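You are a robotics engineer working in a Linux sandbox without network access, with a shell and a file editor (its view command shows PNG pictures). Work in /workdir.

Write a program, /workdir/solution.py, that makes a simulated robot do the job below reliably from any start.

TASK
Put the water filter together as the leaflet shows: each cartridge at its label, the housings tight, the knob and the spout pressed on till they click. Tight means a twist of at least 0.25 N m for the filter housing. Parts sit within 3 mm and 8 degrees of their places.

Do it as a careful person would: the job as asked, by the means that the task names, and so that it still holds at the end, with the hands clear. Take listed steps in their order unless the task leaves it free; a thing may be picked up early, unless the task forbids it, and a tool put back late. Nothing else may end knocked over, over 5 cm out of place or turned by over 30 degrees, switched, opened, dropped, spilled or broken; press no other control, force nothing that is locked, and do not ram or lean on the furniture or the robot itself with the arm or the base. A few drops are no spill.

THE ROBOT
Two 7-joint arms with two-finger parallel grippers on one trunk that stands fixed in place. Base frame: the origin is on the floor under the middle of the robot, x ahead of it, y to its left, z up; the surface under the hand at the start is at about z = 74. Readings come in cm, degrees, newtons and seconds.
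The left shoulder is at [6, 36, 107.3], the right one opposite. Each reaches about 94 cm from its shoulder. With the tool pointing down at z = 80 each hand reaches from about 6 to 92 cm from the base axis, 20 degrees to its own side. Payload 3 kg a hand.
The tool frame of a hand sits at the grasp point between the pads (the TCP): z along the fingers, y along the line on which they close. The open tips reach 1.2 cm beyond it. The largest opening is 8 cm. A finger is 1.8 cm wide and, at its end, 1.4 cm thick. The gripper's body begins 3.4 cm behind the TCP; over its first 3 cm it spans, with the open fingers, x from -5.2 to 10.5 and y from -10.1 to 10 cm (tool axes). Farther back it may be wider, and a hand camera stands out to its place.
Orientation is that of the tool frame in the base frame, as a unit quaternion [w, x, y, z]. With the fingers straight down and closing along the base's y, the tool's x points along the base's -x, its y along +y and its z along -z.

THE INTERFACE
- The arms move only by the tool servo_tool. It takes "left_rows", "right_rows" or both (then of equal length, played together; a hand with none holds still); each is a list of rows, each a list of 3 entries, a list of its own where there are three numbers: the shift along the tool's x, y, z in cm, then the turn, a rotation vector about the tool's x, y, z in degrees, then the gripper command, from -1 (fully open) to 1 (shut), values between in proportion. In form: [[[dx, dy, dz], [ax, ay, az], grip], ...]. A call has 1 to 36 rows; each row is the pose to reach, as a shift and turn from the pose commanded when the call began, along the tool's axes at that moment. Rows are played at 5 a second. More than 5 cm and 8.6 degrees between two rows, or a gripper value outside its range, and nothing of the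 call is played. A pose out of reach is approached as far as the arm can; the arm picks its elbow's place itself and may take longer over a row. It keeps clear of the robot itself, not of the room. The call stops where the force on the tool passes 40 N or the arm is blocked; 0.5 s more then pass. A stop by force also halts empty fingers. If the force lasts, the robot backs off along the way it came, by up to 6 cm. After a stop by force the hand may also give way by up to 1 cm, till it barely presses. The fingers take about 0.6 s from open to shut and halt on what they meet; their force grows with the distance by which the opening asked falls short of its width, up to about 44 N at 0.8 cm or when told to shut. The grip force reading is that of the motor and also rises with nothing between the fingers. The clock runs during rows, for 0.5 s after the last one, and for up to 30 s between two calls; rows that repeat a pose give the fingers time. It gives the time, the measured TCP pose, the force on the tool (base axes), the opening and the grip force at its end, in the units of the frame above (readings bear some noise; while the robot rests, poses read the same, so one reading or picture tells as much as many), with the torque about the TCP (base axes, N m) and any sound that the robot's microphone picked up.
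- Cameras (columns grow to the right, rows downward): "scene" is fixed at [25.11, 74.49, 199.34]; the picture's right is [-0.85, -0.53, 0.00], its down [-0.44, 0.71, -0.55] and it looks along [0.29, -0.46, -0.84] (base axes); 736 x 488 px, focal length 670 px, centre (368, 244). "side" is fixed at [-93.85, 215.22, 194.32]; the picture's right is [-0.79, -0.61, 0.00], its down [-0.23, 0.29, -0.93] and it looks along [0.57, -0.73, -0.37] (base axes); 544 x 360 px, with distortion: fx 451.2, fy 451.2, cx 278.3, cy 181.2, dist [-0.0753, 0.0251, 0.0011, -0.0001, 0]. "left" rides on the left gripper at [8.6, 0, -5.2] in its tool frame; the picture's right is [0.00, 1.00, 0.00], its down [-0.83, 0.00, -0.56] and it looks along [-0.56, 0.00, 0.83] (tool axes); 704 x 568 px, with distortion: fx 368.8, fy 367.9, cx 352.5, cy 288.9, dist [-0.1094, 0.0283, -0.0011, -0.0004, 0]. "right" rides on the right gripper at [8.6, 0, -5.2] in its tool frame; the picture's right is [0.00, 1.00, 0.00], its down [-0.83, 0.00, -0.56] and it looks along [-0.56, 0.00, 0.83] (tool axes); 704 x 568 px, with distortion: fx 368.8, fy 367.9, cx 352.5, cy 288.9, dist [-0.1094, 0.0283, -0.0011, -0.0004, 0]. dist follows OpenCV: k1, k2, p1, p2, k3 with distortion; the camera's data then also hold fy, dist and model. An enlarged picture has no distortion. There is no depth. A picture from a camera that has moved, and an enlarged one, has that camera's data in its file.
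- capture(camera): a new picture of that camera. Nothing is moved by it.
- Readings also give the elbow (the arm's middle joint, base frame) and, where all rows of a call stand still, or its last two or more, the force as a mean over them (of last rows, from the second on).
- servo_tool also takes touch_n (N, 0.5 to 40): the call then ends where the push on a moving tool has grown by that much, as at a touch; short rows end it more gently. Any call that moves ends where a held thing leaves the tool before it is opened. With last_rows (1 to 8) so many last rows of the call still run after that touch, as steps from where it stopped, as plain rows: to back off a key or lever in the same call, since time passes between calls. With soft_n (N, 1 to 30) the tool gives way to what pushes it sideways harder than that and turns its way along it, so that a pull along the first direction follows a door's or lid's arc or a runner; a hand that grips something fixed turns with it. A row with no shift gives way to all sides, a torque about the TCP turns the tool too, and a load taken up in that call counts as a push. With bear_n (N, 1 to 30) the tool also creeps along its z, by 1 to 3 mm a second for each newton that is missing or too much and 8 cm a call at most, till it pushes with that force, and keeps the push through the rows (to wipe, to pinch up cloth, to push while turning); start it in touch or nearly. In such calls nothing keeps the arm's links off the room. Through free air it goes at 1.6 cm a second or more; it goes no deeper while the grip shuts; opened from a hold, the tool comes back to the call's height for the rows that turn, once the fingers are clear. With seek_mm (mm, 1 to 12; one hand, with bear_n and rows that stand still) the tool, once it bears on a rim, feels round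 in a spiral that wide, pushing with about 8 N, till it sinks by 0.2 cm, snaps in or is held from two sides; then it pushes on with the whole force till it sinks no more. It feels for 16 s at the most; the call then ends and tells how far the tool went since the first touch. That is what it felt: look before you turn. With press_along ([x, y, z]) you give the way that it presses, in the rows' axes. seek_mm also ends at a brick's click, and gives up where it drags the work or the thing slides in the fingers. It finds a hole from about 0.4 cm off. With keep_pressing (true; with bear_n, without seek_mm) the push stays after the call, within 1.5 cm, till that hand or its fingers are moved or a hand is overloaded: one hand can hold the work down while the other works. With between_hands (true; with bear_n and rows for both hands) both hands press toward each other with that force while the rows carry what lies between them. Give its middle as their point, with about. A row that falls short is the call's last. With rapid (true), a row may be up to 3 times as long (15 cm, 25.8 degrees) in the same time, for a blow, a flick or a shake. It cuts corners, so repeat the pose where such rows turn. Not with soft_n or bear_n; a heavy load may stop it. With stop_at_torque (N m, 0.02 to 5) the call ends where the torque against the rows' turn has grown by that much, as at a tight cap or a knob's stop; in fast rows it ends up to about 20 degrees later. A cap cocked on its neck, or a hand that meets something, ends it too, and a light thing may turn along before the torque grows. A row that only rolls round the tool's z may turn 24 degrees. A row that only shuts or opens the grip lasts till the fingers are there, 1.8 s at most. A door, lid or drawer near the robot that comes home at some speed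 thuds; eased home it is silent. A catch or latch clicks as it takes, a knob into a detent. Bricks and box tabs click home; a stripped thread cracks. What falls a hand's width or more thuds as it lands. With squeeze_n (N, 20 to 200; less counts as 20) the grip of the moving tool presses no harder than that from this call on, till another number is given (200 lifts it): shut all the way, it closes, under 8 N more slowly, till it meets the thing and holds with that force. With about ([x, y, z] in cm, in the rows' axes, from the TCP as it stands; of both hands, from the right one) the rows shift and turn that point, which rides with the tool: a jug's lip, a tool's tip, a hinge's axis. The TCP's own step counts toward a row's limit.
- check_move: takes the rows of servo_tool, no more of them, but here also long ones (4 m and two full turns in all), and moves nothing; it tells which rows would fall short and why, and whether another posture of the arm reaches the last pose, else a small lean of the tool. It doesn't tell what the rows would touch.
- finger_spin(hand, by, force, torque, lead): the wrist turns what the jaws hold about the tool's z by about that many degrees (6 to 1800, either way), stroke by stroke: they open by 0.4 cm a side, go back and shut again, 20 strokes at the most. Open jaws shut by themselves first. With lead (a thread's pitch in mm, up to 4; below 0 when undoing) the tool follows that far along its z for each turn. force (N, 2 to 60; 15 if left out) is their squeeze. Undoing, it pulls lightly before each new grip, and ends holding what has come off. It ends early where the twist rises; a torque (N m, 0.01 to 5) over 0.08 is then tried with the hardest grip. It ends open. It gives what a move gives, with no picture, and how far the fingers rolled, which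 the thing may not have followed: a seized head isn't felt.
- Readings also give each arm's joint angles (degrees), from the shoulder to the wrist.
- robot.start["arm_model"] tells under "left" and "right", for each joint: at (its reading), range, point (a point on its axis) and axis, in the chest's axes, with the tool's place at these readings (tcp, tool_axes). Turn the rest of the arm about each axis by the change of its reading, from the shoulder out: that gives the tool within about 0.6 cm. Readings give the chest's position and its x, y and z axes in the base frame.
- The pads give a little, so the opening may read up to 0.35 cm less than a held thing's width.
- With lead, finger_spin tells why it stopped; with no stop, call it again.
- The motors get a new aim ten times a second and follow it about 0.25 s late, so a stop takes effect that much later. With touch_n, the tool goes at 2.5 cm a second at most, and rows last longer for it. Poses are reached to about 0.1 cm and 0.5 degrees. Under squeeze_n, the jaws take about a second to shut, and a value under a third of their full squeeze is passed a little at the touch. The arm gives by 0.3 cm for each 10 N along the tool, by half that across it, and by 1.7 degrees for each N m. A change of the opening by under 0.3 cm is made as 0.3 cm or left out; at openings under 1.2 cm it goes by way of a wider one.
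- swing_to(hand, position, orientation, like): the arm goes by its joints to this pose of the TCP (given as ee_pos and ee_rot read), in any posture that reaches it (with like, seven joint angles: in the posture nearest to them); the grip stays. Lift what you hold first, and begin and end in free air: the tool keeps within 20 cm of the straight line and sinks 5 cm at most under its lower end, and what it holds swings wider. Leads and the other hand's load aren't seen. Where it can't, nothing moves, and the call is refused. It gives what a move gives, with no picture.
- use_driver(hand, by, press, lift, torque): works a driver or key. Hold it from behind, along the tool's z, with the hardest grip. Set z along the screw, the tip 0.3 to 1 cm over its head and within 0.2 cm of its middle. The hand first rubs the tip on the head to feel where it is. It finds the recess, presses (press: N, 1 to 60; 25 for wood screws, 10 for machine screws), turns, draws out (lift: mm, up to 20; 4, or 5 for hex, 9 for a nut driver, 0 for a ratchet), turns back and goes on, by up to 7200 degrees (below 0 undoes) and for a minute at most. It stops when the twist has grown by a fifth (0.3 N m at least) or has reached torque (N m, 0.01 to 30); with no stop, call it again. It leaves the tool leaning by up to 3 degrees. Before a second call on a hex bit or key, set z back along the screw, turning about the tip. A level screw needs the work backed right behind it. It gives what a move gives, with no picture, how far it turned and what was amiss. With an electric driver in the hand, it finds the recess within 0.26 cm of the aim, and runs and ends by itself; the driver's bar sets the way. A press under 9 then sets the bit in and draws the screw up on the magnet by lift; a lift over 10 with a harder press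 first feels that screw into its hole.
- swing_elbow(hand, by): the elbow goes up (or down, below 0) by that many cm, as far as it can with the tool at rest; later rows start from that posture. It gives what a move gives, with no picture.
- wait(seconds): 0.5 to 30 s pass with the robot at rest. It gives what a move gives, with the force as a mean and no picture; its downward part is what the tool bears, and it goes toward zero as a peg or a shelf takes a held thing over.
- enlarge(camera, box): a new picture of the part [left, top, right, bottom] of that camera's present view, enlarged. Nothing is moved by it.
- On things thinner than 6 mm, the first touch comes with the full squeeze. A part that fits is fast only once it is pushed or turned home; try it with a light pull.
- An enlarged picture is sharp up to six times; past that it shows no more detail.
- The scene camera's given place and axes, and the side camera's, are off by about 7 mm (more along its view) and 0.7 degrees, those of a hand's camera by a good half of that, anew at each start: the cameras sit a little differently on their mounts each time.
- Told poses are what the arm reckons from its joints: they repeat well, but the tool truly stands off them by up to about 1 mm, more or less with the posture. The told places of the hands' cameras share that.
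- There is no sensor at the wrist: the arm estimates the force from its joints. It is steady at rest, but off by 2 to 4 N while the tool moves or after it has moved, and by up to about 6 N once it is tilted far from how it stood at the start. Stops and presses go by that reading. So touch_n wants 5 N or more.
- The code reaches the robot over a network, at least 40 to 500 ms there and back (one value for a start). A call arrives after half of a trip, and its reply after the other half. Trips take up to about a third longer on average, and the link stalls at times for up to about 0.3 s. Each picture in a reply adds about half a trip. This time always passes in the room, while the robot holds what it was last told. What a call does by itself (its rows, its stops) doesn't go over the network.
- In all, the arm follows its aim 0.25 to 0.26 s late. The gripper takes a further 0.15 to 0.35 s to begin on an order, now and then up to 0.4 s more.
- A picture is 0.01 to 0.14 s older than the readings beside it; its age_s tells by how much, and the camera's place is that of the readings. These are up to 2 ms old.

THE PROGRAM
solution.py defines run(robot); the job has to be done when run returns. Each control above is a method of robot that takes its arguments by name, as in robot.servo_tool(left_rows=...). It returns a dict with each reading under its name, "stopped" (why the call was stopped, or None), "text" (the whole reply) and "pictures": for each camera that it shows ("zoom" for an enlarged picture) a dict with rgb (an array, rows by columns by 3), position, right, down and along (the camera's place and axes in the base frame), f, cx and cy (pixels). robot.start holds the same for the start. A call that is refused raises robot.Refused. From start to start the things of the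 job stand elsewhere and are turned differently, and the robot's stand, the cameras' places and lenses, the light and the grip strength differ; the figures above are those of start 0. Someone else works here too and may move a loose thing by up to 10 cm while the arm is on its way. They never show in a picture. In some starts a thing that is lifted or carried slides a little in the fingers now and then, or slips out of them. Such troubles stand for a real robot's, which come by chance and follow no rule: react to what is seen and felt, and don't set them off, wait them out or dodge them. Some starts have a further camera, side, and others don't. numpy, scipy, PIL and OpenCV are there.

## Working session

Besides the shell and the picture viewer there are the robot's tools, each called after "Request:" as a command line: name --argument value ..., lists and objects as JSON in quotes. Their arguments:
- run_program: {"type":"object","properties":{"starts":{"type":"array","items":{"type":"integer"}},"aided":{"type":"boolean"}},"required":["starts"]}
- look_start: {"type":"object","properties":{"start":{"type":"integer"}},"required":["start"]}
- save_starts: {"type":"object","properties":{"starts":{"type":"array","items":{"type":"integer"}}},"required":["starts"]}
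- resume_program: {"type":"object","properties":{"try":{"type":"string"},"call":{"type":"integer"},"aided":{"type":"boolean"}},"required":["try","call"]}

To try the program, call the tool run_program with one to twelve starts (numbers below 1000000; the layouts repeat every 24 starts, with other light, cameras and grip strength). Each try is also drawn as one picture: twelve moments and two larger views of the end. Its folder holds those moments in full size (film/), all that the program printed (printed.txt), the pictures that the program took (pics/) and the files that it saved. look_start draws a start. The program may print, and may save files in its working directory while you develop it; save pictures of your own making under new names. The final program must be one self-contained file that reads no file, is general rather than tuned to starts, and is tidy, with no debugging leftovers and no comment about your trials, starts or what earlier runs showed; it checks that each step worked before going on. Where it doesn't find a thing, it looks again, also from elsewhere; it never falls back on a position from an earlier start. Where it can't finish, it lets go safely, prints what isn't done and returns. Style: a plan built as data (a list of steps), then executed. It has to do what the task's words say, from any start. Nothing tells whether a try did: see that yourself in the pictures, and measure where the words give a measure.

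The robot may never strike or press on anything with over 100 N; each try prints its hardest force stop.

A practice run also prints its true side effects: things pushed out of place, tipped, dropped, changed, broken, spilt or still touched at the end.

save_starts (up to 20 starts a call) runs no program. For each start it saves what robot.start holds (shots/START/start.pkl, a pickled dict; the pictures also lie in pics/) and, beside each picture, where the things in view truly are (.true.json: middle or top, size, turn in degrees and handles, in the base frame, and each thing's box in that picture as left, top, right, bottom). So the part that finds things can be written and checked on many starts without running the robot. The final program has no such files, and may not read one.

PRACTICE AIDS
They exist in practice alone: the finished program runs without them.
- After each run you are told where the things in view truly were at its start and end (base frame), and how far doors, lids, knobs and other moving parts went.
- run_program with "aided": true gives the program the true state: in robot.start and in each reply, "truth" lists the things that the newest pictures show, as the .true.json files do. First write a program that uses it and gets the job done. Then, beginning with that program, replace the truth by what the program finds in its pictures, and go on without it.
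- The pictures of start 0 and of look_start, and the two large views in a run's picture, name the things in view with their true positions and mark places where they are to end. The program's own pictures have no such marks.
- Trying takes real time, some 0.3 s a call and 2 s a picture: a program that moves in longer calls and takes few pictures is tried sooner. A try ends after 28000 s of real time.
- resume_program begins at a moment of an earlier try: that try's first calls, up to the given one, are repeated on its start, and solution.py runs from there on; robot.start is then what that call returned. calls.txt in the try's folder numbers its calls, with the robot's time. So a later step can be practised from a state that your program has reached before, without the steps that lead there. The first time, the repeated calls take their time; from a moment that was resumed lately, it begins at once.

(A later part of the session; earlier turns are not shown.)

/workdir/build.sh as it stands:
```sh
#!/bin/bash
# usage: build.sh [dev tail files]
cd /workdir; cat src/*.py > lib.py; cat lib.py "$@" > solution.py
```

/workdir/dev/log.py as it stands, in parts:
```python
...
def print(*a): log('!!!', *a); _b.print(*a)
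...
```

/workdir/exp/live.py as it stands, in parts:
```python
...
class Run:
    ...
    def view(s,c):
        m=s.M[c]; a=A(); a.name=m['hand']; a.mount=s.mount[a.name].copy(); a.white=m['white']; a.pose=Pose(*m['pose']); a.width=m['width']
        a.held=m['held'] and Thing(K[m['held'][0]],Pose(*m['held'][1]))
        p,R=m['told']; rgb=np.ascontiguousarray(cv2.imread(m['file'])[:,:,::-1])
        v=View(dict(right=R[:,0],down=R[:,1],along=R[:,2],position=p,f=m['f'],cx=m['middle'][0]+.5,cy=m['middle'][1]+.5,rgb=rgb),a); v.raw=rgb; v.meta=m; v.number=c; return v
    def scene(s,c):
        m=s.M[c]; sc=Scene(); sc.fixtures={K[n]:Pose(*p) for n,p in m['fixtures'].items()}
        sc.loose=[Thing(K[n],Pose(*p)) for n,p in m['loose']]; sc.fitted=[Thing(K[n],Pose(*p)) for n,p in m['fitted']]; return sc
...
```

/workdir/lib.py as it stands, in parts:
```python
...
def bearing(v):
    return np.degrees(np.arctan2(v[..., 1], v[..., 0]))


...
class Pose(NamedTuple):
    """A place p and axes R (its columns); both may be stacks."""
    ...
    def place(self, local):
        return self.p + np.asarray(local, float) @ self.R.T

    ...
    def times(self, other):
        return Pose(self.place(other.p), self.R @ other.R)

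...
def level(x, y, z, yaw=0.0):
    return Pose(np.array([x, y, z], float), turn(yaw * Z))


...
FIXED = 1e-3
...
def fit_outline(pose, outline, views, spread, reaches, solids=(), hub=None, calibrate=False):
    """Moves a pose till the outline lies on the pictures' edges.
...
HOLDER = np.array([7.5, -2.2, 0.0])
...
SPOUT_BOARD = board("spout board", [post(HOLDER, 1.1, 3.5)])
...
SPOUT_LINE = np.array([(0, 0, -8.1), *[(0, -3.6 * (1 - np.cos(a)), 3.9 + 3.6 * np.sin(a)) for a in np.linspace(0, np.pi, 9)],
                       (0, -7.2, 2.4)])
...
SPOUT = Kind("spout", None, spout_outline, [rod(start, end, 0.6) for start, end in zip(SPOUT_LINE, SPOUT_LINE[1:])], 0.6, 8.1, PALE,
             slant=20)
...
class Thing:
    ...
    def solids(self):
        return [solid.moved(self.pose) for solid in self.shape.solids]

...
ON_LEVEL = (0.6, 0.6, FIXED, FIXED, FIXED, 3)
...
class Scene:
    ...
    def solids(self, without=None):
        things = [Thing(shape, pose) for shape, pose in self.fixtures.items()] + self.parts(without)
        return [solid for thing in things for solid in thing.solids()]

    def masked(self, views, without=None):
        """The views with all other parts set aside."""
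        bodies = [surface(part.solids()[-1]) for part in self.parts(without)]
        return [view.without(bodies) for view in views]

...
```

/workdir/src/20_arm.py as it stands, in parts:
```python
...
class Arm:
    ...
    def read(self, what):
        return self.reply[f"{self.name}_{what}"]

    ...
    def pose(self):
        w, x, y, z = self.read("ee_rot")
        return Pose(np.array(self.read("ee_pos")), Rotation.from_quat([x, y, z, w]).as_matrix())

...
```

```bash
cd /workdir; cat src/90_job.py; cat dev/log.py; cat dev/ed.py; cat dev/t_drop.py
```

```text
# ------------------------------------------------------------------------------------- the job

SETBACKS = 8
MOVES = 12
UNSEEN = [block((30, -200, 0), (200, 200, 92)), block((76, -200, 0), (200, 200, 101)), block((-100, -200, 0), (200, -52, 300))]
CLUTTER = block((30, -200, 0), (200, 200, 87))

# For the left hand, and mirrored for the right: a target from the base's middle, distance, twist and slant.
SURVEY = [((0, 30, -2), 48, 0, 20), ((2, 36, -2), 45, 45, 32), ((2, 20, -2), 45, -35, 30), ((11, 30, -2), 40, 0, 18),
          ((-18, 20, -2), 45, 0, 8)]
CALIBRATION = [((-2.5, 2, 0), *way) for way in ((36, 0, 20), (27, -50, 35), (28, 35, 35), (20, 0, 30), (22, -20, 12), (30, -85, 28))]


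class Job:
    def __init__(self, robot):
        self.arms = [Arm(robot, name) for name in ("left", "right")]
        self.scene = Scene()
        self.cartridges = None
        self.lost = True
        self.done = []

    def make_room(self, arm, solids):
        for other in self.arms:
            if other is not arm:
                other.park(solids)

    def tour(self, arm, poses, solids, enough=None):
        """The views from those of these poses that the arm gets to."""
        self.make_room(arm, solids)
        views = []
        for pose in poses:
            if len(views) != enough:
                with suppress(Setback):
                    arm.travel(pose, solids)
                    if arm.opening < FULL_OPENING:
                        arm.grip(FULL_OPENING)
                    views.append(arm.look())
        return views

    def unseen(self):
        """The room to keep out of while it is not known where things are."""
        return UNSEEN if self.cartridges is None else self.scene.solids() + UNSEEN[:1]

    def round_base(self, arm, ways):
        return [viewpoint(self.scene.base.p + np.multiply(target, (1, arm.side, 1)), distance, arm.side * twist, slant)
                for target, distance, twist, slant in ways]

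    def survey(self):
        """Looks over the whole table with both hands and finds everything anew."""
        scene, views, solids = self.scene, [], self.unseen()
        for arm in self.arms:
            views += self.tour(arm, [viewpoint(np.array([68, 4 * arm.side, BASE_TOP]), 46, 0, 25)], solids)
            if self.cartridges is None:
                scene.spot_base(views)
            views += self.tour(arm, self.round_base(arm, SURVEY), solids)
        scene.find_fixtures(views)
        if self.cartridges is None:
            self.cartridges = scene.read_labels(self.calibrate(self.arms[1]) + self.calibrate(self.arms[0]))
            for view in views:
                view.update()
        scene.find_base(views)
        scene.refit_fixtures(views)
        scene.find_parts(views)
        self.lost = False

    def calibrate(self, arm):
        """Finds how the hand's camera sits, from the base's labels seen from several sides."""
        scene = self.scene
        spout = Thing(SPOUT, scene.fixtures[SPOUT_BOARD].times(level(*HOLDER + SPOUT.half * Z)))
        views = self.tour(arm, self.round_base(arm, CALIBRATION), scene.solids() + spout.solids() + [CLUTTER])
        pose, share = fit_outline(scene.base, BASE.outline, views, (1, 1, 0.03, FIXED, FIXED, 3),
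                                  (1.2, 1, 0.7, 0.5, 0.3, 0.2, 0.12, 0.1), calibrate=True)
        if len(views) < 4 or share < 0.6:
            raise Setback(f"the {arm.name} camera could not be calibrated")
        scene.fixtures[BASE] = Pose(np.append(pose.p[:2], BASE_TOP), pose.R)
        centre_camera(arm, views)
        return views

    def inspect(self, arm, thing, without):
        """Two close views of a part, from different sides."""
        poses = viewpoints(arm, thing.balls[::3, :3], self.scene.solids(), self.scene.solids(without), 4)
        return self.tour(arm, poses, self.scene.solids(), 2)

    def kind_for(self, step):
        return step.kind or self.cartridges[np.argmin(length(np.array(NECKS) - step.seat))]

    def choose(self, steps, parts, near=None):
        """The best next move and what makes it: to a step's seat if that can be, else toward a better grip.

        The near arm is favoured.
        """
        def best(planner, kinds, *seat):
            moves = [move for arm, part in product(self.arms, parts) if part.shape in kinds for move in planner(self.scene, arm, part, *seat)]
            return min(moves, key=lambda move: move.cost - 2 * (move.arm is near), default=None)

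        for (planner, make), step in product(((mending_moves, self.mend), (moves_to_seat, self.fit)), steps):
            if move := best(planner, [self.kind_for(step)], self.scene.base.times(level(*step.seat + step.rest * Z))):
                return move, partial(make, step)
        for planner, make in ((moves_to_table, self.set_down), (hopping_moves, self.hop), (rolling_moves, self.roll)):
            if move := best(planner, [self.kind_for(step) for step in steps]):
                return move, make
        raise Setback("no part for it can be taken")

    def reach(self, move):
        """Goes over the part and sees that it is still there; gives the tool's pose at it."""
        arm, part = move.arm, move.part
        grip = part.pose.inverse().times(move.pick)
        arm.opening = move.opening
        arm.travel(move.pick.shifted(RISES[-1] * way_up(move.pick.R)), self.scene.solids())
        self.scene.confirm(part, arm.look())
        return part.pose.times(grip)

    def straddle(self, move):
        """Brings the open fingers down on either side of the part."""
        arm, kind = move.arm, move.part.shape
        pick = self.reach(move)
        if not arm.line(pick.shifted(1.5 * way_up(pick.R)), step=0.5, touch_n=9) or not arm.line(pick, step=0.4, touch_n=7):
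            arm.shunned.append(pick)
            raise Setback(f"the fingers met something on their way to the {kind.name}")
        arm.settle(pick)

    def take(self, move):
        """Goes to the part and grips it."""
        arm, part, kind = move.arm, move.part, move.part.shape
        planned = part.pose.p
        self.straddle(move)
        (take_by_wall if kind is SEAL else take_firmly)(arm, kind)
        held = arm.pose.inverse().times(part.pose)
        held.p[1] = move.pick.local(planned)[1]
        arm.held, arm.source = Thing(kind, held), move._replace(pick=arm.pose)
        self.scene.loose.remove(part)

    def lift(self, arm):
        arm.line(arm.pose.shifted((4.5 if arm.held.shape is SPOUT else 2.5) * way_up(arm.pose.R)), step=0.5)
        check_hold(arm)

    def line_up(self, arm, put, step):
        """Brings the held part right over its seat, by pictures of both; gives the tool's pose at the seat."""
        scene = self.scene
        seat, hover = level(*step.seat + step.rest * Z), (step.entry - step.rest + 1.5) * Z
        goal = scene.base.times(aim(arm, put, seat))
        arm.travel(goal.shifted(hover), scene.solids(), step=2.5)
        for _ in range(4):
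            view = arm.look()
            scene.see_held(arm, view)
            scene.track_base([view if arm.held.shape.hole else view.without([arm.pose.place(arm.held.balls[:, :3])])], scene.solids())
            goal = scene.base.times(aim(arm, put, seat))
            off = length(goal.shifted(hover).p - arm.pose.p)
            arm.line(goal.shifted(hover), step=1)
            if off < 0.4:
                break
        arm.settle(goal.shifted(hover))
        return goal

    def fit(self, step, move):
        """Takes the part, fits it and sees that it sits."""
        arm = move.arm
        put = self.scene.base.inverse().times(move.put)
        self.take(move)
        goal = self.scene.base.times(aim(arm, put, level(*step.seat + step.rest * Z)))
        if length((goal.p - arm.pose.p)[:2]) < 0.4:
            goal = Pose(np.append(arm.pose.p[:2], goal.p[2]), arm.pose.R)
        else:
            self.lift(arm)
            goal = self.line_up(arm, put, step)
        step.fit(arm, goal)
        if arm.held:
            let_go(arm, step.entry + 3)
        self.check(arm, step)

    def mend(self, step, move):
        """Gets a seal that lies on its neck to drop round it."""
        self.straddle(move)
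        across = move.put.R[:, 1]
        work_down(move.arm, move.put, across * np.sign(across @ (move.pick.p - move.put.p + 3 * move.part.pose.R[:, 2])))
        self.scene.loose.remove(move.part)
        self.check(move.arm, step)

    def set_down(self, move):
        """Takes the part and sets it on the table, to be taken anew."""
        arm, scene = move.arm, self.scene
        target = move.put.times(move.pick.inverse()).times(move.part.pose)
        self.take(move)
        self.lift(arm)
        arm.travel(move.put.shifted(3 * Z), scene.solids(), step=2.5)
        scene.see_held(arm, arm.look())
        goal = aim(arm, move.put, target)
        arm.line(goal.shifted(1.5 * Z), step=1)
        lower(arm, goal)
        scene.loose.append(Thing(move.part.shape, at_rest(move.part.shape, arm.pose.times(arm.held.pose))))
        let_go(arm, RISES[-1])

    def hop(self, move):
        """Lifts a seal off its peg and lays it on the table, where a finger can get inside it."""
        arm = move.arm
        self.straddle(move)
        take_lightly(arm)
        over = arm.pose.shifted(RISES[1] * Z)
        across = [over, over.shifted((move.put.p - over.p) * (1, 1, 0)), move.put]
        if not arm.play(arm.along([arm.pose, over], 0.9, 6) + arm.along(across, 3, 6) + [move.put]):
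            raise Setback("the hand was stopped on its way with the seal")
        arm.grip(move.opening)
        arm.line(arm.pose.shifted(RISES[-1] * Z))
        move.part.pose = at_rest(SEAL, level(*move.put.p))

    def roll(self, move):
        """Rolls a lying part a little way under the shut fingers."""
        arm, stroke = move.arm, move.put.p - move.pick.p
        pick = self.reach(move)
        arm.line(pick.shifted(1.5 * way_up(pick.R)), step=1)
        arm.line(pick.shifted(-0.5 * Z), step=0.3, touch_n=5)
        arm.line(arm.pose.shifted(stroke), step=0.25, bear_n=6, press_along=downward(arm))
        arm.line(arm.pose.shifted(4 * Z), step=0.5)
        move.part.pose = move.part.pose.shifted(stroke / 2)

    def check(self, arm, step):
        """Sees that the part is at its seat."""
        scene = self.scene
        part = Thing(self.kind_for(step), level(*step.seat))
        scene.fitted.append(part)
        seen = Thing(part.shape, scene.base.times(part.pose))
        views = self.inspect(arm, seen, part)
        scene.fitted.remove(part)
        scene.track_base(scene.masked(views), scene.solids() + seen.solids())
        scene.check_seat(part, views)
        scene.fitted.append(part)
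        self.done.append(step.name)

    def advance(self, steps):
        """Makes one move toward these steps."""
        if self.lost:
            self.survey()
        move, _ = self.choose(steps, self.scene.loose)
        self.scene.track(move.part, self.inspect(move.arm, move.part, move.part))
        try:
            move, make = self.choose(steps, [move.part], move.arm)
        except Setback:
            return
        self.make_room(move.arm, self.scene.solids())
        make(move)

    def recover(self):
        """Puts back what a hand holds and gets the hands clear of the table."""
        self.lost = True
        for arm in self.arms:
            if arm.held:
                with suppress(Setback):
                    check_hold(arm)
                    arm.travel(arm.source.pick.shifted(4.5 * Z), self.scene.solids(), step=2.5)
                    (slip_on if arm.held.shape is SPOUT else lower)(arm, arm.source.pick)
                let_go(arm, RISES[-1])
            elif arm.pose.p[2] < 92:
                arm.grip(min(arm.width + 1.2, FULL_OPENING))
                arm.line(arm.pose.shifted(4 * way_up(arm.pose.R)), step=1.2)

    def carry_out(self, panel):
        """Does the steps of one panel of the leaflet, in any order; tells whether all are done."""
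        setbacks = 0
        for _ in range(MOVES * len(panel)):
            steps = [step for step in panel if step.name not in self.done]
            if not steps or setbacks >= SETBACKS:
                break
            try:
                self.advance(steps)
            except Setback as setback:
                print(f"{steps[0].name}: {setback}")
                setbacks += 1
                self.recover()
        return all(step.name in self.done for step in panel)


def run(robot):
    job = Job(robot)
    for _, panel in groupby(PLAN, key=lambda step: step.panel):
        if not job.carry_out(list(panel)):
            print("Not done:", "; ".join(step.name for step in PLAN if step.name not in job.done))
            break
    for arm in job.arms:
        with suppress(Setback):
            arm.park(job.scene.solids() or UNSEEN)


# ===== development logging =====
import time as _time, pickle as _pickle, traceback as _tb, os as _os, builtins as _b
np.set_printoptions(precision=2, suppress=True, linewidth=200)
_LOG = open('log.txt', 'w'); _S = dict(clock=0, n=0, calls=0, truth={}, meta=[], job=None, quiet=0); _T0 = _time.time()
_NAMES = {'housing': 'filter housing', 'knob': 'flow knob', 'collar': 'spout collar', 'seal': 'housing seal', 'spout': 'swivel spout', 'base': 'filter base'}
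def log(*a): _b.print('%5.0f c%-4d' % (_S['clock'], _S['calls']), *a, file=_LOG); _LOG.flush()
def print(*a): log('!!!', *a); _b.print(*a)
def _true(name, p):
    c = [t for t in _S['truth'].get(_NAMES.get(name, name), [])]
    if not c: return ''
    t = min(c, key=lambda t: length(np.array(t['centre']) - p))
    return 'TRUE d %s tilt %s yaw %s' % (np.array(t['centre']) - p, t.get('tilt'), t.get('yaw'))
class _Robot:
    def __init__(s, r): s._r = r; s.start = r.start; s.Refused = r.Refused
    def __getattr__(s, name):
        def call(**k):
            r = getattr(s._r, name)(**k); _S['calls'] += 1; _S['clock'] = r.get('clock', _S['clock'])
            if r.get('truth'):
                T = {}
                for t in r['truth']: T.setdefault(t['name'], []).append(t)
                _S['truth'].update(T)
            if name != 'check_move' and 'left_joint angles' in r: _S['q'] = {h: np.round(r[h + '_joint angles']) for h in ('left', 'right')}
            if name == 'check_move' and 'fall short' in r['text']: log('     check_move', len(list(k.values())[0]), _S['q'][list(k)[0][:-5]], r['text'][:400])
            if name in ('swing_elbow', 'swing_to'): log('    ', name, k['hand'], np.round(r[k['hand'] + '_joint angles']), r['stopped'] or '')
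            if name in ('servo_tool', 'finger_spin', 'wait'):
                opts = {a: (np.round(b, 2).tolist() if a == 'press_along' else b) for a, b in k.items() if not a.endswith('rows')}
                h = k.get('hand') or ('left' if 'left_rows' in k else 'right' if 'right_rows' in k else _S.get('h', 'left')); _S['h'] = h
                extra = [l for l in r['text'].split('\n') if any(w in l for w in ('heard', 'since the', 'reach', 'rolled', 'short'))]
                if opts and name != 'wait' or r['stopped'] or extra or r[h + '_gripper_force'] > .25 and name == 'wait':
                    log('    ', name[:5], h[0], opts, np.array(r[h + '_ee_pos']), 'F', r[h + '_force'], 'w', r[h + '_gripper_width'], 'gf', r[h + '_gripper_force'], (r['stopped'] or '')[:90], *[e[:150] for e in extra])
            return r
        return call
def _wrap(owner, name, before=None, after=None):
    f = getattr(owner, name) if not isinstance(owner, dict) else owner[name]
    def g(*a, **k):
        if before: before(*a, **k)
        t = _time.process_time(); r = f(*a, **k)
        if after: after(r, _time.process_time() - t, *a, **k)
        return r
    if isinstance(owner, dict): owner[name] = g
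    else: setattr(owner, name, g)
def _looked(v, t, arm):
    v.number = _S['calls']; j = _S['job']
    _S['meta'].append(dict(call=v.number, hand=arm.name, told=tuple(v.told), f=v.focal, middle=v.middle, pose=tuple(arm.pose), width=arm.width, mount=arm.mount.copy(), white=arm.white,
        held=arm.held and (arm.held.shape.name, tuple(arm.held.pose)), truth=dict(_S['truth']), tag=_S.get('tag'),
        fixtures={k.name: tuple(p) for k, p in j.scene.fixtures.items()}, loose=[(p.shape.name, tuple(p.pose)) for p in j.scene.loose], fitted=[(p.shape.name, tuple(p.pose)) for p in j.scene.fitted]))
    _pickle.dump(_S['meta'], open('meta.pkl', 'wb'))
_wrap(Arm, 'look', after=_looked)
def _draw(tag, views, pose, outline):
    for v in views[:2]:
        im = np.clip((v.rgb - 5) * (200 / np.percentile(v.rgb, 98)), 0, 255).astype('u1'); im[v.open == 0] = im[v.open == 0] * .8
        for q in v.project(pose.place(outline(pose.local(v.pose.p))[0])):
            if abs(q).max() < 3000: cv2.circle(im, (int(q[0] * 16), int(q[1] * 16)), 18, (255, 0, 255), -1, cv2.LINE_AA, 4)
        cv2.putText(im, '%d %s' % (v.number, tag), (5, 25), 0, .8, (255, 255, 0), 2)
        cv2.imwrite('d%04d_%s.jpg' % (v.number, tag), im[:, :, ::-1])
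def _fitted(r, t, pose, outline, views, spread, reaches, *a, **k):
    caller = _tb.extract_stack(limit=4)[-3].name
    if caller == '<genexpr>': caller = _tb.extract_stack(limit=5)[-4].name
    if caller in ('refit', 'refit_fixtures'): return
    name = next((s.name for s in [BASE, *STOCK] if s.outline is outline), '?'); R = k['hub'].R if 'hub' in k else np.eye(3)
    log('  fit', caller, name, [v.number for v in views[:3]], 'share %.2f' % r[1], 'moved', (r[0].p - pose.p) @ R, turn_vector(r[0].R @ pose.R.T) @ R, 'at', r[0].p, _true(name, r[0].place((0, -3.6, 0) if name == 'spout' else (0, 0, 0))),
        ('yaw %.1f' % bearing(r[0].R[:, 0])) if name in ('base', 'spout') else '')
    if len(views) < 3: _draw(caller + '_' + name.split()[0], views, r[0], outline)
_wrap(globals(), 'fit_outline', after=_fitted)
def _parts(r, t, scene, views):
    log('parts (%.0f s cpu, total %.0f)' % (t, _time.process_time()))
    for p in scene.loose: log('    ', p.shape.name, p.pose.p, 'tilt %.0f' % p.tilt, _true(p.shape.name, p.pose.p))
_wrap(Scene, 'find_parts', after=_parts)
def _tracked(r, t, scene, p, views):
    log('  track', p.shape.name, p.pose.p, 'tilt %.0f' % p.tilt, _true(p.shape.name, p.pose.p), '%.1fs' % t); _draw('track', views, p.pose, p.shape.outline)
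_wrap(Scene, 'track', after=_tracked)
def _chosen(r, t, *a):
    m, make = r; name = make.func.__name__ + ' ' + make.args[0].name[-1] if hasattr(make, 'func') else make.__name__
    f = lambda p: 'tw %d lean %d' % (m.arm.chain.twist(p), angle_between(p.R[:, 2], -Z))
    log('  move', name, m.arm.name, m.part.shape.name, m.part.pose.p, 'cost %.1f pick[%s] put[%s]' % (m.cost, f(m.pick), f(m.put)), m.put.p, '%.1fs' % t)
_wrap(Job, 'choose', after=_chosen)
_wrap(Job, 'carry_out', before=lambda j, s: (log('=====', s[0].name, 'real %.0f cpu %.0f' % (_time.time() - _T0, _time.process_time())), _S.update(tag=s[0].name)))
_wrap(Job, '__init__', after=lambda r, t, j, robot: _S.update(job=j))
_wrap(Job, 'calibrate', after=lambda r, t, j, arm: log('mount', arm.name, arm.mount))
_travel = Arm.travel
def _travel_logged(arm, *a, **k):
    try: return _travel(arm, *a, **k)
    except Setback as e: log('  travel failed:', e); raise
Arm.travel = _travel_logged
_run = run
def run(robot):
    try: _run(_Robot(robot))
    except BaseException: log(_tb.format_exc()); raise
    finally: log('END real %.0f cpu %.0f' % (_time.time() - _T0, _time.process_time()))
def sub(f, a, b, n=1):
    s=open(f).read(); assert s.count(a)>=1, (f,a); assert n!=1 or s.count(a)==1, (f,a,s.count(a)); open(f,'w').write(s.replace(a,b))
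def cut(f, a, b, new):
    s=open(f).read(); i=s.index(a); j=s.index(b,i+1); open(f,'w').write(s[:i]+new+s[j:])
H='/workdir/src/00_head.py'; G='/workdir/src/10_geometry.py'; A='/workdir/src/20_arm.py'; V='/workdir/src/30_vision.py'; SH='/workdir/src/40_shapes.py'; P='/workdir/src/50_parts.py'; S='/workdir/src/60_scene.py'; N='/workdir/src/70_planning.py'; F='/workdir/src/80_fitting.py'; J='/workdir/src/90_job.py'
# fault injection: lets go of the held part at a random moment of a carry
_rng = np.random.default_rng(); _DROP = dict(left=3, kinds=(SEAL,), chance=.6)
_line_up = Job.line_up
def _line_up_faulty(job, arm, put, step):
    global _rng
    if _DROP['left'] and arm.held.shape in _DROP['kinds'] and _rng.random() < _DROP['chance']:
        _DROP['left'] -= 1
        seat, hover = level(*step.seat + step.rest * Z), (step.entry - step.rest + 1.5) * Z
        goal = job.scene.base.times(aim(arm, put, seat)).shifted(hover)
        way = arm.route(arm.pose, goal, job.scene.solids()); poses = arm.along([arm.pose] + way, 2.5, 7.5)
        mode = _rng.choice(['way', 'way', 'near']); k = _rng.integers(1, len(poses)) if mode == 'way' else len(poses)
        arm.play(poses[:k])
        if mode == 'near': arm.line(goal.shifted(np.r_[_rng.normal(size=2) * .6, 0]))
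        o = arm.opening; arm.grip(arm.width + .6); arm.pause(1); arm.grip(o)
        log('######## DROP', mode, arm.pose.p, 'base-local', job.scene.base.local(arm.pose.p))
    return _line_up(job, arm, put, step)
Job.line_up = _line_up_faulty
```

```bash
cd /workdir; ls -t exp | head -12; cat exp/t25.py; cat exp/live.py; cat exp/t10.py
```

```text
o2.txt
o1.txt
t25.py
t24.py
t23.py
t22.py
t21.py
t20.py
t10.py
t11.py
t12.py
t14.py
from live import *
import time,re
def cases():
    for s in range(24,36):
        R=Run(f'028_start{s}')
        for l in open(R.d+'/log.txt'):
            m=re.search(r'fit see_held (.*) \[(\d+)\] share',l)
            if m: yield s,R,int(m[2]),m[1]
def truth(v,kind,p):
    T=v.meta['truth'][NAMES.get(kind.name,kind.name)]; t=min(T,key=lambda t:length(np.array(t['centre'])-p)); return np.array(t['centre']),t['tilt']
def fits(arm,view):
    kind,start=arm.held.shape,arm.pose.times(arm.held.pose)
    spread = {SEAL: (0.15, 0.03, 0.2, 3, 4, FIXED), SPOUT: (0.1, 0.03, 0.05, 1, 2, FIXED)}.get(kind, (0.4, 0.03, 0.4, FIXED, 5, FIXED))
    out=[]
    for x,z,a in [(0,0,0)]+[k for k in product((-1,0,1),(0,.8,1.6,2.4),(-8,0,8)) if any(k)]:
        hub=arm.pose.nudged(np.array([x,0,z,0,a,0.]))
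        pose,share=fit_outline(hub.times(arm.held.pose),kind.outline,[view],spread,(0.6, 0.45, 0.3, 0.2, 0.12, 0.1),hub=hub)
        like=likeness(stack([pose]),kind.skin,[view])[0][0] if kind.skin else 0
        out.append((pose,share,like,(x,z,a)))
    return out
if __name__=='__main__':
  for s,R,c,name in cases():
    if s%2!=int(sys.argv[1]): continue
    v=R.view(c); arm=v.arm; kind=arm.held.shape; t0=time.time(); F=fits(arm,v); off=(0,-3.6,0) if kind is SPOUT else (0,0,0)
    tp,tt=truth(v,kind,F[0][0].place(off)); best=max(F,key=lambda f:f[1]); bl=max(F,key=lambda f:f[1]+f[2])
    f=lambda b:'sh %.2f lk %.2f err %s'%(b[1],b[2],((tp-b[0].place(off))@arm.pose.R).round(1))
    print(s,c,'%-9s'%name[:8],'nom',f(F[0]),'| best',f(best),'| both',f(bl) if bl is not best else '', flush=True)
import sys,glob,pickle; sys.path.insert(0,'/workdir')
from lib import *
from data import sheet
np.set_printoptions(precision=2,suppress=True,linewidth=190)
K={k.name:k for k in [HOUSING,KNOB,COLLAR,SEAL,BASE,ROOM,LEAFLET,SEAL_BOARD,SPOUT_BOARD,SPOUT]+CARTRIDGES}
NAMES={'housing':'filter housing','knob':'flow knob','collar':'spout collar','seal':'housing seal','spout':'swivel spout'}
class A: pass
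class Run:
    def __init__(s,name):
        s.d=glob.glob('/workdir/runs/'+name)[0]; M=pickle.load(open(s.d+'/meta.pkl','rb'))
        F=sorted(glob.glob(s.d+'/pics/*_zoom.png'),key=lambda f:int(f.split('/')[-1].split('_')[0]))[-len(M):]
        for m,f in zip(M,F): m['file']=f
        s.M={m['call']:m for m in M}; s.mount={m['hand']:m['mount'] for m in M}
    def view(s,c):
        m=s.M[c]; a=A(); a.name=m['hand']; a.mount=s.mount[a.name].copy(); a.white=m['white']; a.pose=Pose(*m['pose']); a.width=m['width']
        a.held=m['held'] and Thing(K[m['held'][0]],Pose(*m['held'][1]))
        p,R=m['told']; rgb=np.ascontiguousarray(cv2.imread(m['file'])[:,:,::-1])
        v=View(dict(right=R[:,0],down=R[:,1],along=R[:,2],position=p,f=m['f'],cx=m['middle'][0]+.5,cy=m['middle'][1]+.5,rgb=rgb),a); v.raw=rgb; v.meta=m; v.number=c; return v
    def scene(s,c):
        m=s.M[c]; sc=Scene(); sc.fixtures={K[n]:Pose(*p) for n,p in m['fixtures'].items()}
        sc.loose=[Thing(K[n],Pose(*p)) for n,p in m['loose']]; sc.fitted=[Thing(K[n],Pose(*p)) for n,p in m['fitted']]; return sc
def crop(v,items,R,n=600,c=None):
    c=items[0][1].p if c is None else c; q=v.project(c); r=R*v.focal/length(c-v.pose.p); k=r/(n/2); T=np.array([[k,0,q[0]-r],[0,k,q[1]-r]])
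    im=cv2.warpAffine(v.raw,T,(n,n),flags=cv2.WARP_INVERSE_MAP|cv2.INTER_CUBIC); im=np.clip(im*(200/np.percentile(im,98)),0,255).astype('u1')
    for kind,pose in items:
        for p in (v.project(pose.place(kind.outline(pose.local(v.pose.p))[0]))-q+r)/k:
            if abs(p).max()<5000: cv2.circle(im,(int(p[0]*16),int(p[1]*16)),22,(255,0,255),-1,cv2.LINE_AA,4)
    cv2.putText(im,str(v.number),(5,22),0,.7,(255,255,0),2)
    return im
from t7 import *
import time
class FR: pass
def show(m,how):
    f=lambda p:'tw %4d lean %2d'%(m.arm.chain.twist(p),angle_between(p.R[:,2],-Z))
    part=m.put.times(m.pick.inverse()).times(m.part.pose)
    return '%s %s %s %s cost %.1f pick[%s] put[%s] at %s tilt %d'%(how.__name__[-7:],m.arm.name,m.part.shape.name[:7],m.part.pose.p.round(),m.cost,f(m.pick),f(m.put),part.p.round(),angle_between(part.R[:,2],Z))
def simulate(sc,arms,out=print):
    steps=[st._replace(kind=st.kind or CARTRIDGES[np.argmin(length(np.array(NECKS)-st.seat))]) for st in PLAN]; ok=True
    for group in (steps[:3],steps[3:6],steps[6:9],steps[9:10],steps[10:11],steps[11:]):
        group=list(group); n=0
        while group:
            t=time.time(); n+=1; M=[]
            for how in (moves_to_seat,moves_to_table,hopping_moves,rolling_moves):
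                for st in group:
                    seat=sc.base.times(level(*st.seat+st.rest*Z))
                    M=sorted([m for a in arms for p in sc.loose if p.shape is st.kind for m in (how(sc,a,p,seat) if how is moves_to_seat else how(sc,a,p))],key=lambda m:m.cost)
                    if M or (how is not moves_to_seat and st.kind not in CARTRIDGES): break
                if M: break
            if not M or n>16:
                out('  NONE',[st.name for st in group],[p.pose.p.round() for p in sc.loose if p.shape in [st.kind for st in group]]); ok=False
                for st in group: sc.loose.remove([p for p in sc.loose if p.shape is st.kind][0]); sc.fitted.append(Thing(st.kind,level(*st.seat)))
                break
            m=M[0]; out('  %.1fs'%(time.time()-t),show(m,how)); part=m.part
            if how is moves_to_seat: sc.loose.remove(part); sc.fitted.append(Thing(st.kind,level(*st.seat))); group=[g for g in group if g is not st]
            elif how is moves_to_table: part.pose=at_rest(part.shape,m.put.times(m.pick.inverse()).times(part.pose))
            elif how is hopping_moves: part.pose=at_rest(SEAL,level(*m.put.p))
            else: part.pose=part.pose.shifted((m.put.p-m.pick.p)/2)
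    return ok
def load_scene(s):
    r=FR(); r.start=pickle.load(open(f'/workdir/shots/{s-24}/start.pkl','rb')); arms=[Arm(r,'left'),Arm(r,'right')]
    W=world(s); sc=Scene(); sc.fixtures={w.shape:w.pose for w in sorted(W[:5],key=lambda w:w.shape is not ROOM)}; sc.loose=W[5:]; return sc,arms
if __name__=='__main__':
  for s in map(int,sys.argv[1:]):
    sc,arms=load_scene(s); print(s,sc.base.p); simulate(sc,arms)
```

```bash
cd /workdir; cat exp/t26.py exp/t27.py 2>/dev/null | head -120; cat dev/t_spout.py; cat dev/t_seals.py
```

```text
def _run(robot):
    job = Job(robot); job.survey(); sc = job.scene
    for k in range(3):
        sc.fitted.append(Thing(HOUSING, level(*NECKS[k] + 6.05 * Z)))
    job.carry_out(PLAN[11:])
    for arm in job.arms: arm.park(sc.solids())
SETBACKS = 1
def _run(robot):
    job = Job(robot); job.carry_out(PLAN[:3]); log('DONE', job.done)
    job.inspect(job.arms[0], Thing(SEAL, job.scene.base), None)
    for t in _S['truth']['housing seal']: log('FINAL', job.scene.base.local(np.array(t['centre'])), t['tilt'])
```

```bash
cd /workdir; export OMP_NUM_THREADS=1 OPENBLAS_NUM_THREADS=1; ./build.sh; cd exp; cp ../lib.py /tmp/lib_before.py; (python3 t10.py 24 25 26 27 28 29 > o1.txt 2>&1 &) ; (python3 t10.py 30 31 32 33 34 35 > o2.txt 2>&1 &); sleep 5; cat t7.py; cd ..; grep -n "spout" runs/028_start25/log.txt | cut -c1-260 | tail -50
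```

```text
from data import *
K={k.name:k for k in [HOUSING,KNOB,COLLAR,SEAL,BASE,ROOM,LEAFLET,SEAL_BOARD,SPOUT_BOARD,SPOUT]+CARTRIDGES}
NAMES={'housing':'filter housing','knob':'flow knob','collar':'spout collar','seal':'housing seal'}
def world(s): return [Thing(K[n],Pose(*p)) for n,p in pickle.load(open(f'/workdir/exp/world{s}.pkl','rb'))]
def crop(v,th,R,n=400):
    c=th.pose.p; q=v.project(c); r=R*v.focal/length(c-v.pose.p); k=r/(n/2); A=np.array([[k,0,q[0]-r],[0,k,q[1]-r]])
    im=cv2.warpAffine(pic(v.meta)['rgb'],A,(n,n),flags=cv2.WARP_INVERSE_MAP|cv2.INTER_CUBIC); im=np.clip(im*(170/np.percentile(im,98)),0,255).astype('u1')
    for p in (v.project(th.pose.place(th.shape.outline(th.pose.local(v.pose.p))[0]))-q+r)/k: cv2.circle(im,(int(p[0]*16),int(p[1]*16)),18,(255,0,255),-1,cv2.LINE_AA,4)
    return im
if __name__=='__main__':
  ims=[]
  for s,names in ((25,('housing','knob','collar')),(32,('housing','sediment cartridge','seal')),(26,('carbon cartridge',))):
    V,T,b=scene(s,('close',)); W=world(s); done=set()
    for th in W[5:]:
        if th.shape.name not in names or (th.shape is SEAL and 1 in done): continue
        if th.shape is SEAL: done.add(1)
        vs=[v for v in V if length(np.array(v.meta['target'])-th.pose.p)<2]
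        if not vs: continue
        th.pose,q=refit(th.shape,th.pose,vs,[x for o in W if o is not th for x in o.solids()])
        t=min(T,key=lambda t:length(th.pose.p-t['centre'])); print(s,th.shape.name,th.pose.p-t['centre'],th.tilt.round(1),t['tilt'],q)
        ims+=[crop(v,th,1.35*np.hypot(th.shape.radius,th.shape.half)) for v in vs]
  sheet(ims[:20],'../v/a.png',5,400)
477: 1952 c1125   fit judged_spout spout [1094, 1097, 1100] share 0.40 moved [-0.19  0.09 -0.  ] [ 0.8  -0.71 -1.62] at [ 71.73 -40.51  83.3 ] TRUE d [ 0.3  -0.26 -0.06] tilt 1 yaw -99.0 yaw -100.7
479: 1952 c1125      spout [ 71.73 -40.51  83.3 ] tilt 1 TRUE d [-3.23  0.41 -0.1 ] tilt 1 yaw -99.0
480: 1952 c1125   move fit t right spout [ 71.73 -40.51  83.3 ] cost 5.1 pick[tw 169 lean 1] put[tw 176 lean 0] [ 68.73 -13.32  91.3 ] 0.1s
481: 1962 c1131   fit judged_spout spout [1128, 1131] share 0.43 moved [0.02 0.5  0.01] [2.1  0.35 3.92] at [ 71.76 -40.01  83.31] TRUE d [ 0.32 -0.52 -0.11] tilt 1 yaw -99.0 yaw -96.8
482: 1962 c1131   track spout [ 71.76 -40.01  83.31] tilt 3 TRUE d [-3.26 -0.09 -0.11] tilt 1 yaw -99.0 0.1s
483: 1962 c1131   move fit t right spout [ 71.76 -40.01  83.31] cost 5.4 pick[tw 173 lean 2] put[tw 176 lean 0] [ 68.73 -13.32  91.3 ] 0.2s
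486: 1976 c1138   fit confirm spout [1138] share 0.20 moved [ 0. -0. -0.] [ 0.   -0.    0.97] at [ 71.76 -40.01  83.31] TRUE d [ 0.32 -0.46 -0.11] tilt 1 yaw -99.0 yaw -95.9
487: 1976 c1138 !!! spout clicked into the socket: the spout is not where it was
494: 2023 c1178   fit judged_spout spout [1145, 1148, 1151] share 0.41 moved [-0.21  0.07 -0.  ] [ 0.95 -0.75 -1.85] at [ 71.72 -40.54  83.3 ] TRUE d [ 0.32 -0.25 -0.06] tilt 1 yaw -99.0 yaw -101.0
496: 2023 c1178      spout [ 71.72 -40.54  83.3 ] tilt 1 TRUE d [-3.22  0.44 -0.1 ] tilt 1 yaw -99.0
497: 2023 c1178   move fit t right spout [ 71.72 -40.54  83.3 ] cost 5.1 pick[tw 168 lean 1] put[tw 177 lean 0] [ 68.8 -13.3  91.3] 0.1s
499: 2033 c1185   fit judged_spout spout [1182, 1185] share 0.44 moved [0.03 0.49 0.01] [2.11 0.41 4.16] at [ 71.75 -40.05  83.31] TRUE d [ 0.32 -0.48 -0.12] tilt 1 yaw -99.0 yaw -96.9
500: 2033 c1185   track spout [ 71.75 -40.05  83.31] tilt 3 TRUE d [-3.25 -0.05 -0.11] tilt 1 yaw -99.0 0.1s
501: 2033 c1185   move fit t right spout [ 71.75 -40.05  83.31] cost 5.4 pick[tw 173 lean 3] put[tw 177 lean 0] [ 68.8 -13.3  91.3] 0.1s
505: 2048 c1193   fit confirm spout [1193] share 0.26 moved [-0.01 -0.05  0.  ] [ 0.   -0.    0.45] at [ 71.74 -40.1   83.31] TRUE d [ 0.34 -0.4  -0.12] tilt 1 yaw -99.0 yaw -96.4
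506: 2048 c1193 !!! spout clicked into the socket: the spout is not where it was
513: 2095 c1233   fit judged_spout spout [1200, 1203, 1206] share 0.43 moved [-0.15  0.05 -0.  ] [ 0.88 -0.63 -1.93] at [ 71.78 -40.55  83.3 ] TRUE d [ 0.25 -0.24 -0.07] tilt 1 yaw -99.0 yaw -101.1
515: 2095 c1233      spout [ 71.78 -40.55  83.3 ] tilt 1 TRUE d [-3.28  0.45 -0.1 ] tilt 1 yaw -99.0
516: 2095 c1233   move fit t right spout [ 71.78 -40.55  83.3 ] cost 5.1 pick[tw 168 lean 1] put[tw 177 lean 0] [ 68.78 -13.3   91.3 ] 0.2s
518: 2107 c1240   fit judged_spout spout [1237, 1240] share 0.43 moved [-0.02  0.55  0.01] [2.27 0.53 4.37] at [ 71.76 -40.01  83.31] TRUE d [ 0.32 -0.52 -0.13] tilt 1 yaw -99.0 yaw -96.8
519: 2107 c1240   track spout [ 71.76 -40.01  83.31] tilt 3 TRUE d [-3.26 -0.09 -0.11] tilt 1 yaw -99.0 0.1s
520: 2107 c1240   move fit t right spout [ 71.76 -40.01  83.31] cost 5.4 pick[tw 173 lean 3] put[tw 177 lean 0] [ 68.78 -13.3   91.3 ] 0.2s
524: 2122 c1248   fit confirm spout [1248] share 0.20 moved [ 0.01  0.   -0.  ] [ 0.   -0.    0.93] at [ 71.77 -40.    83.31] TRUE d [ 0.31 -0.46 -0.13] tilt 1 yaw -99.0 yaw -95.8
525: 2122 c1248 !!! spout clicked into the socket: the spout is not where it was
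531: 2168 c1287   fit judged_spout spout [1256, 1259, 1262] share 0.41 moved [-0.2   0.06 -0.  ] [ 1.01 -0.73 -2.39] at [ 71.73 -40.54  83.3 ] TRUE d [ 0.3  -0.28 -0.06] tilt 1 yaw -99.0 yaw -101.5
533: 2168 c1287      spout [ 71.73 -40.54  83.3 ] tilt 1 TRUE d [-3.23  0.44 -0.1 ] tilt 1 yaw -99.0
534: 2168 c1287   move fit t right spout [ 71.73 -40.54  83.3 ] cost 5.1 pick[tw 168 lean 1] put[tw 177 lean 0] [ 68.82 -13.31  91.3 ] 0.1s
535: 2178 c1293   fit judged_spout spout [1290, 1293] share 0.43 moved [0.04 0.49 0.01] [1.89 0.99 4.62] at [ 71.77 -40.05  83.31] TRUE d [ 0.31 -0.48 -0.15] tilt 1 yaw -99.0 yaw -96.9
536: 2178 c1293   track spout [ 71.77 -40.05  83.31] tilt 3 TRUE d [-3.27 -0.05 -0.11] tilt 1 yaw -99.0 0.1s
537: 2178 c1293   move fit t right spout [ 71.77 -40.05  83.31] cost 5.4 pick[tw 173 lean 2] put[tw 177 lean 0] [ 68.82 -13.31  91.3 ] 0.1s
541: 2192 c1301   fit confirm spout [1301] share 0.25 moved [-0.01 -0.05  0.  ] [ 0.   -0.    0.67] at [ 71.75 -40.09  83.31] TRUE d [ 0.32 -0.4  -0.15] tilt 1 yaw -99.0 yaw -96.3
542: 2192 c1301 !!! spout clicked into the socket: the spout is not where it was
550: 2241 c1342   fit judged_spout spout [1309, 1312, 1315] share 0.41 moved [-0.18  0.05 -0.  ] [ 0.74 -0.62 -1.84] at [ 71.75 -40.54  83.3 ] TRUE d [ 0.28 -0.25 -0.07] tilt 1 yaw -99.0 yaw -101.0
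552: 2241 c1342      spout [ 71.75 -40.54  83.3 ] tilt 1 TRUE d [-3.25  0.44 -0.1 ] tilt 1 yaw -99.0
553: 2241 c1342   move fit t right spout [ 71.75 -40.54  83.3 ] cost 5.1 pick[tw 169 lean 0] put[tw 177 lean 0] [ 68.81 -13.3   91.3 ] 0.1s
554: 2252 c1348   fit judged_spout spout [1345, 1348] share 0.42 moved [0.02 0.5  0.01] [2.23 0.39 4.18] at [ 71.77 -40.04  83.3 ] TRUE d [ 0.3  -0.48 -0.12] tilt 1 yaw -99.0 yaw -96.8
555: 2252 c1348   track spout [ 71.77 -40.04  83.3 ] tilt 3 TRUE d [-3.27 -0.06 -0.1 ] tilt 1 yaw -99.0 0.1s
556: 2252 c1348   move fit t right spout [ 71.77 -40.04  83.3 ] cost 5.4 pick[tw 173 lean 2] put[tw 177 lean 0] [ 68.81 -13.3   91.3 ] 0.2s
559: 2265 c1355   fit confirm spout [1355] share 0.25 moved [-0.   -0.06 -0.  ] [ 0.   -0.    0.34] at [ 71.77 -40.11  83.3 ] TRUE d [ 0.31 -0.4  -0.12] tilt 1 yaw -99.0 yaw -96.5
560: 2265 c1355 !!! spout clicked into the socket: the spout is not where it was
566: 2311 c1394   fit judged_spout spout [1362, 1365, 1368] share 0.42 moved [-0.15  0.05 -0.  ] [ 0.92 -0.91 -2.09] at [ 71.78 -40.56  83.3 ] TRUE d [ 0.25 -0.24 -0.05] tilt 1 yaw -99.0 yaw -101.2
568: 2311 c1394      spout [ 71.78 -40.56  83.3 ] tilt 1 TRUE d [-3.28  0.46 -0.1 ] tilt 1 yaw -99.0
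569: 2311 c1394   move fit t right spout [ 71.78 -40.56  83.3 ] cost 5.1 pick[tw 168 lean 1] put[tw 177 lean 0] [ 68.78 -13.32  91.3 ] 0.3s
570: 2322 c1400   fit judged_spout spout [1397, 1400] share 0.47 moved [0.01 0.5  0.01] [1.98 0.64 4.34] at [ 71.79 -40.06  83.31] TRUE d [ 0.28 -0.47 -0.12] tilt 1 yaw -99.0 yaw -96.9
571: 2322 c1400   track spout [ 71.79 -40.06  83.31] tilt 3 TRUE d [-3.29 -0.04 -0.11] tilt 1 yaw -99.0 0.1s
572: 2322 c1400   move fit t right spout [ 71.79 -40.06  83.31] cost 5.4 pick[tw 173 lean 2] put[tw 177 lean 0] [ 68.78 -13.32  91.3 ] 0.1s
576: 2337 c1408   fit confirm spout [1408] share 0.31 moved [ 0.01 -0.05 -0.  ] [ 0.   -0.    0.16] at [ 71.8  -40.11  83.31] TRUE d [ 0.27 -0.41 -0.12] tilt 1 yaw -99.0 yaw -96.8
582: 2351 c1417   fit see_held spout [1417] share 0.37 moved [ 0.21  0.01 -0.02] [-0.1   1.88  0.  ] at [ 69.6  -13.32  89.23] TRUE d [ 0.09 -0.7   0.1 ] tilt 4 yaw -86.0 yaw -93.4
590: 2408 c1424 !!! spout clicked into the socket: the spout does not go on
596: 2449 c1433 !!! Not done: spout clicked into the socket
```

```bash
cd /workdir/exp; export OMP_NUM_THREADS=1 OPENBLAS_NUM_THREADS=1; cat > t26.py <<'E'
from live import *
import re
for s in range(24,36):
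    R=Run(f'028_start{s}'); L=open(R.d+'/log.txt').read()
    m=[x for x in re.finditer(r'fit judged_spout spout \[(\d+), (\d+)\] share',L)]
    if not m: continue
    vs=[R.view(int(c)) for c in m[0].groups()]; sc=R.scene(vs[0].number); T=vs[0].meta['truth']
    if s==24: print(list(T), T['swivel spout'])
    t=T['swivel spout'][0]; b=sc.fixtures[SPOUT_BOARD]
    sp=[p for p in sc.loose if p.shape is SPOUT][0]
    def show(tag,pose): print('   %-12s'%tag,'err',np.array(t['centre'])-pose.place((0,-3.6,0)),'yaw err %.1f'%(t['yaw']-bearing(pose.R[:,0])))
    print(s,t['tilt'],t['yaw'])
    show('survey board',b.times(level(*HOLDER+SPOUT.half*Z)))
    mv=sc.masked(vs,sp)
    b2,sh=fit_outline(b,SPOUT_BOARD.outline,mv,ON_LEVEL,(0.7,0.5,0.3,0.2,0.12),sc.solids())
    p2=b2.times(level(*HOLDER+SPOUT.half*Z)); show('close %.2f'%sh,p2)
    foot=Pose(p2.place(SPOUT_LINE[0]),p2.R)
    p3,sh=fit_outline(p2,SPOUT.outline,mv,(0.05,0.05,FIXED,0.7,0.7,8),(0.6, 0.5, 0.4, 0.3, 0.2, 0.15),sc.solids(sp),foot); show('outline %.2f'%sh,p3)
E
python3 t26.py
```

```text
['filter base', 'housing seal', 'sediment cartridge', 'carbon cartridge', 'mineral cartridge', 'spout collar', 'filter housing', 'flow knob', 'swivel spout', 'cartridge board', 'housing board', 'water filter leaflet'] [{'name': 'swivel spout', 'centre': [61.5, -35.9, 83.2], 'size': [1.2, 8.4, 16.2], 'yaw': -89.0, 'tilt': 1, 'foot_top_z': [75.1, 91.4]}]
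24 1 -89.0
   survey board err [ 0.02  0.03 -0.1 ] yaw err -0.4
   close 0.62   err [ 0.07  0.05 -0.1 ] yaw err -0.5
   outline 0.44 err [ 0.14  0.03 -0.07] yaw err 0.2
25 1 -99.0
   survey board err [ 0.12 -0.07 -0.1 ] yaw err 0.1
   close 0.63   err [ 0.15 -0.15 -0.1 ] yaw err -0.0
   outline 0.44 err [ 0.19 -0.08 -0.08] yaw err -1.5
26 1 -91.0
   survey board err [ 0.19  0.02 -0.1 ] yaw err -0.1
   close 0.64   err [ 0.17 -0.07 -0.1 ] yaw err -0.4
   outline 0.55 err [ 0.19 -0.07 -0.08] yaw err -0.7
28 1 -88.0
   survey board err [ 0.17 -0.15 -0.1 ] yaw err 0.7
   close 0.51   err [ 0.24 -0.16 -0.1 ] yaw err 0.8
   outline 0.43 err [ 0.11 -0.15 -0.15] yaw err 0.9
30 1 -88.0
   survey board err [ 0.17  0.08 -0.1 ] yaw err 0.2
   close 0.52   err [ 0.24  0.01 -0.1 ] yaw err 0.1
   outline 0.42 err [ 0.1   0.02 -0.15] yaw err 0.6
31 1 -90.0
   survey board err [ 0.16 -0.05 -0.1 ] yaw err 0.3
   close 0.69   err [ 0.07 -0.16 -0.1 ] yaw err 0.2
   outline 0.51 err [ 0.11 -0.04 -0.07] yaw err -1.3
33 1 -90.0
   survey board err [ 0.11 -0.1  -0.1 ] yaw err 0.0
   close 0.49   err [ 0.17 -0.11 -0.1 ] yaw err -0.1
   outline 0.43 err [ 0.16 -0.09 -0.1 ] yaw err 0.2
34 1 -90.0
   survey board err [-0.02 -0.06 -0.1 ] yaw err -0.2
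   close 0.66   err [-0.03 -0.15 -0.1 ] yaw err -0.3
   outline 0.39 err [-0.01 -0.15 -0.09] yaw err -1.0
35 1 -90.0
   survey board err [ 0.15 -0.04 -0.1 ] yaw err 0.1
   close 0.58   err [ 0.23 -0.1  -0.1 ] yaw err 0.2
   outline 0.41 err [ 0.12 -0.08 -0.14] yaw err 0.6
```

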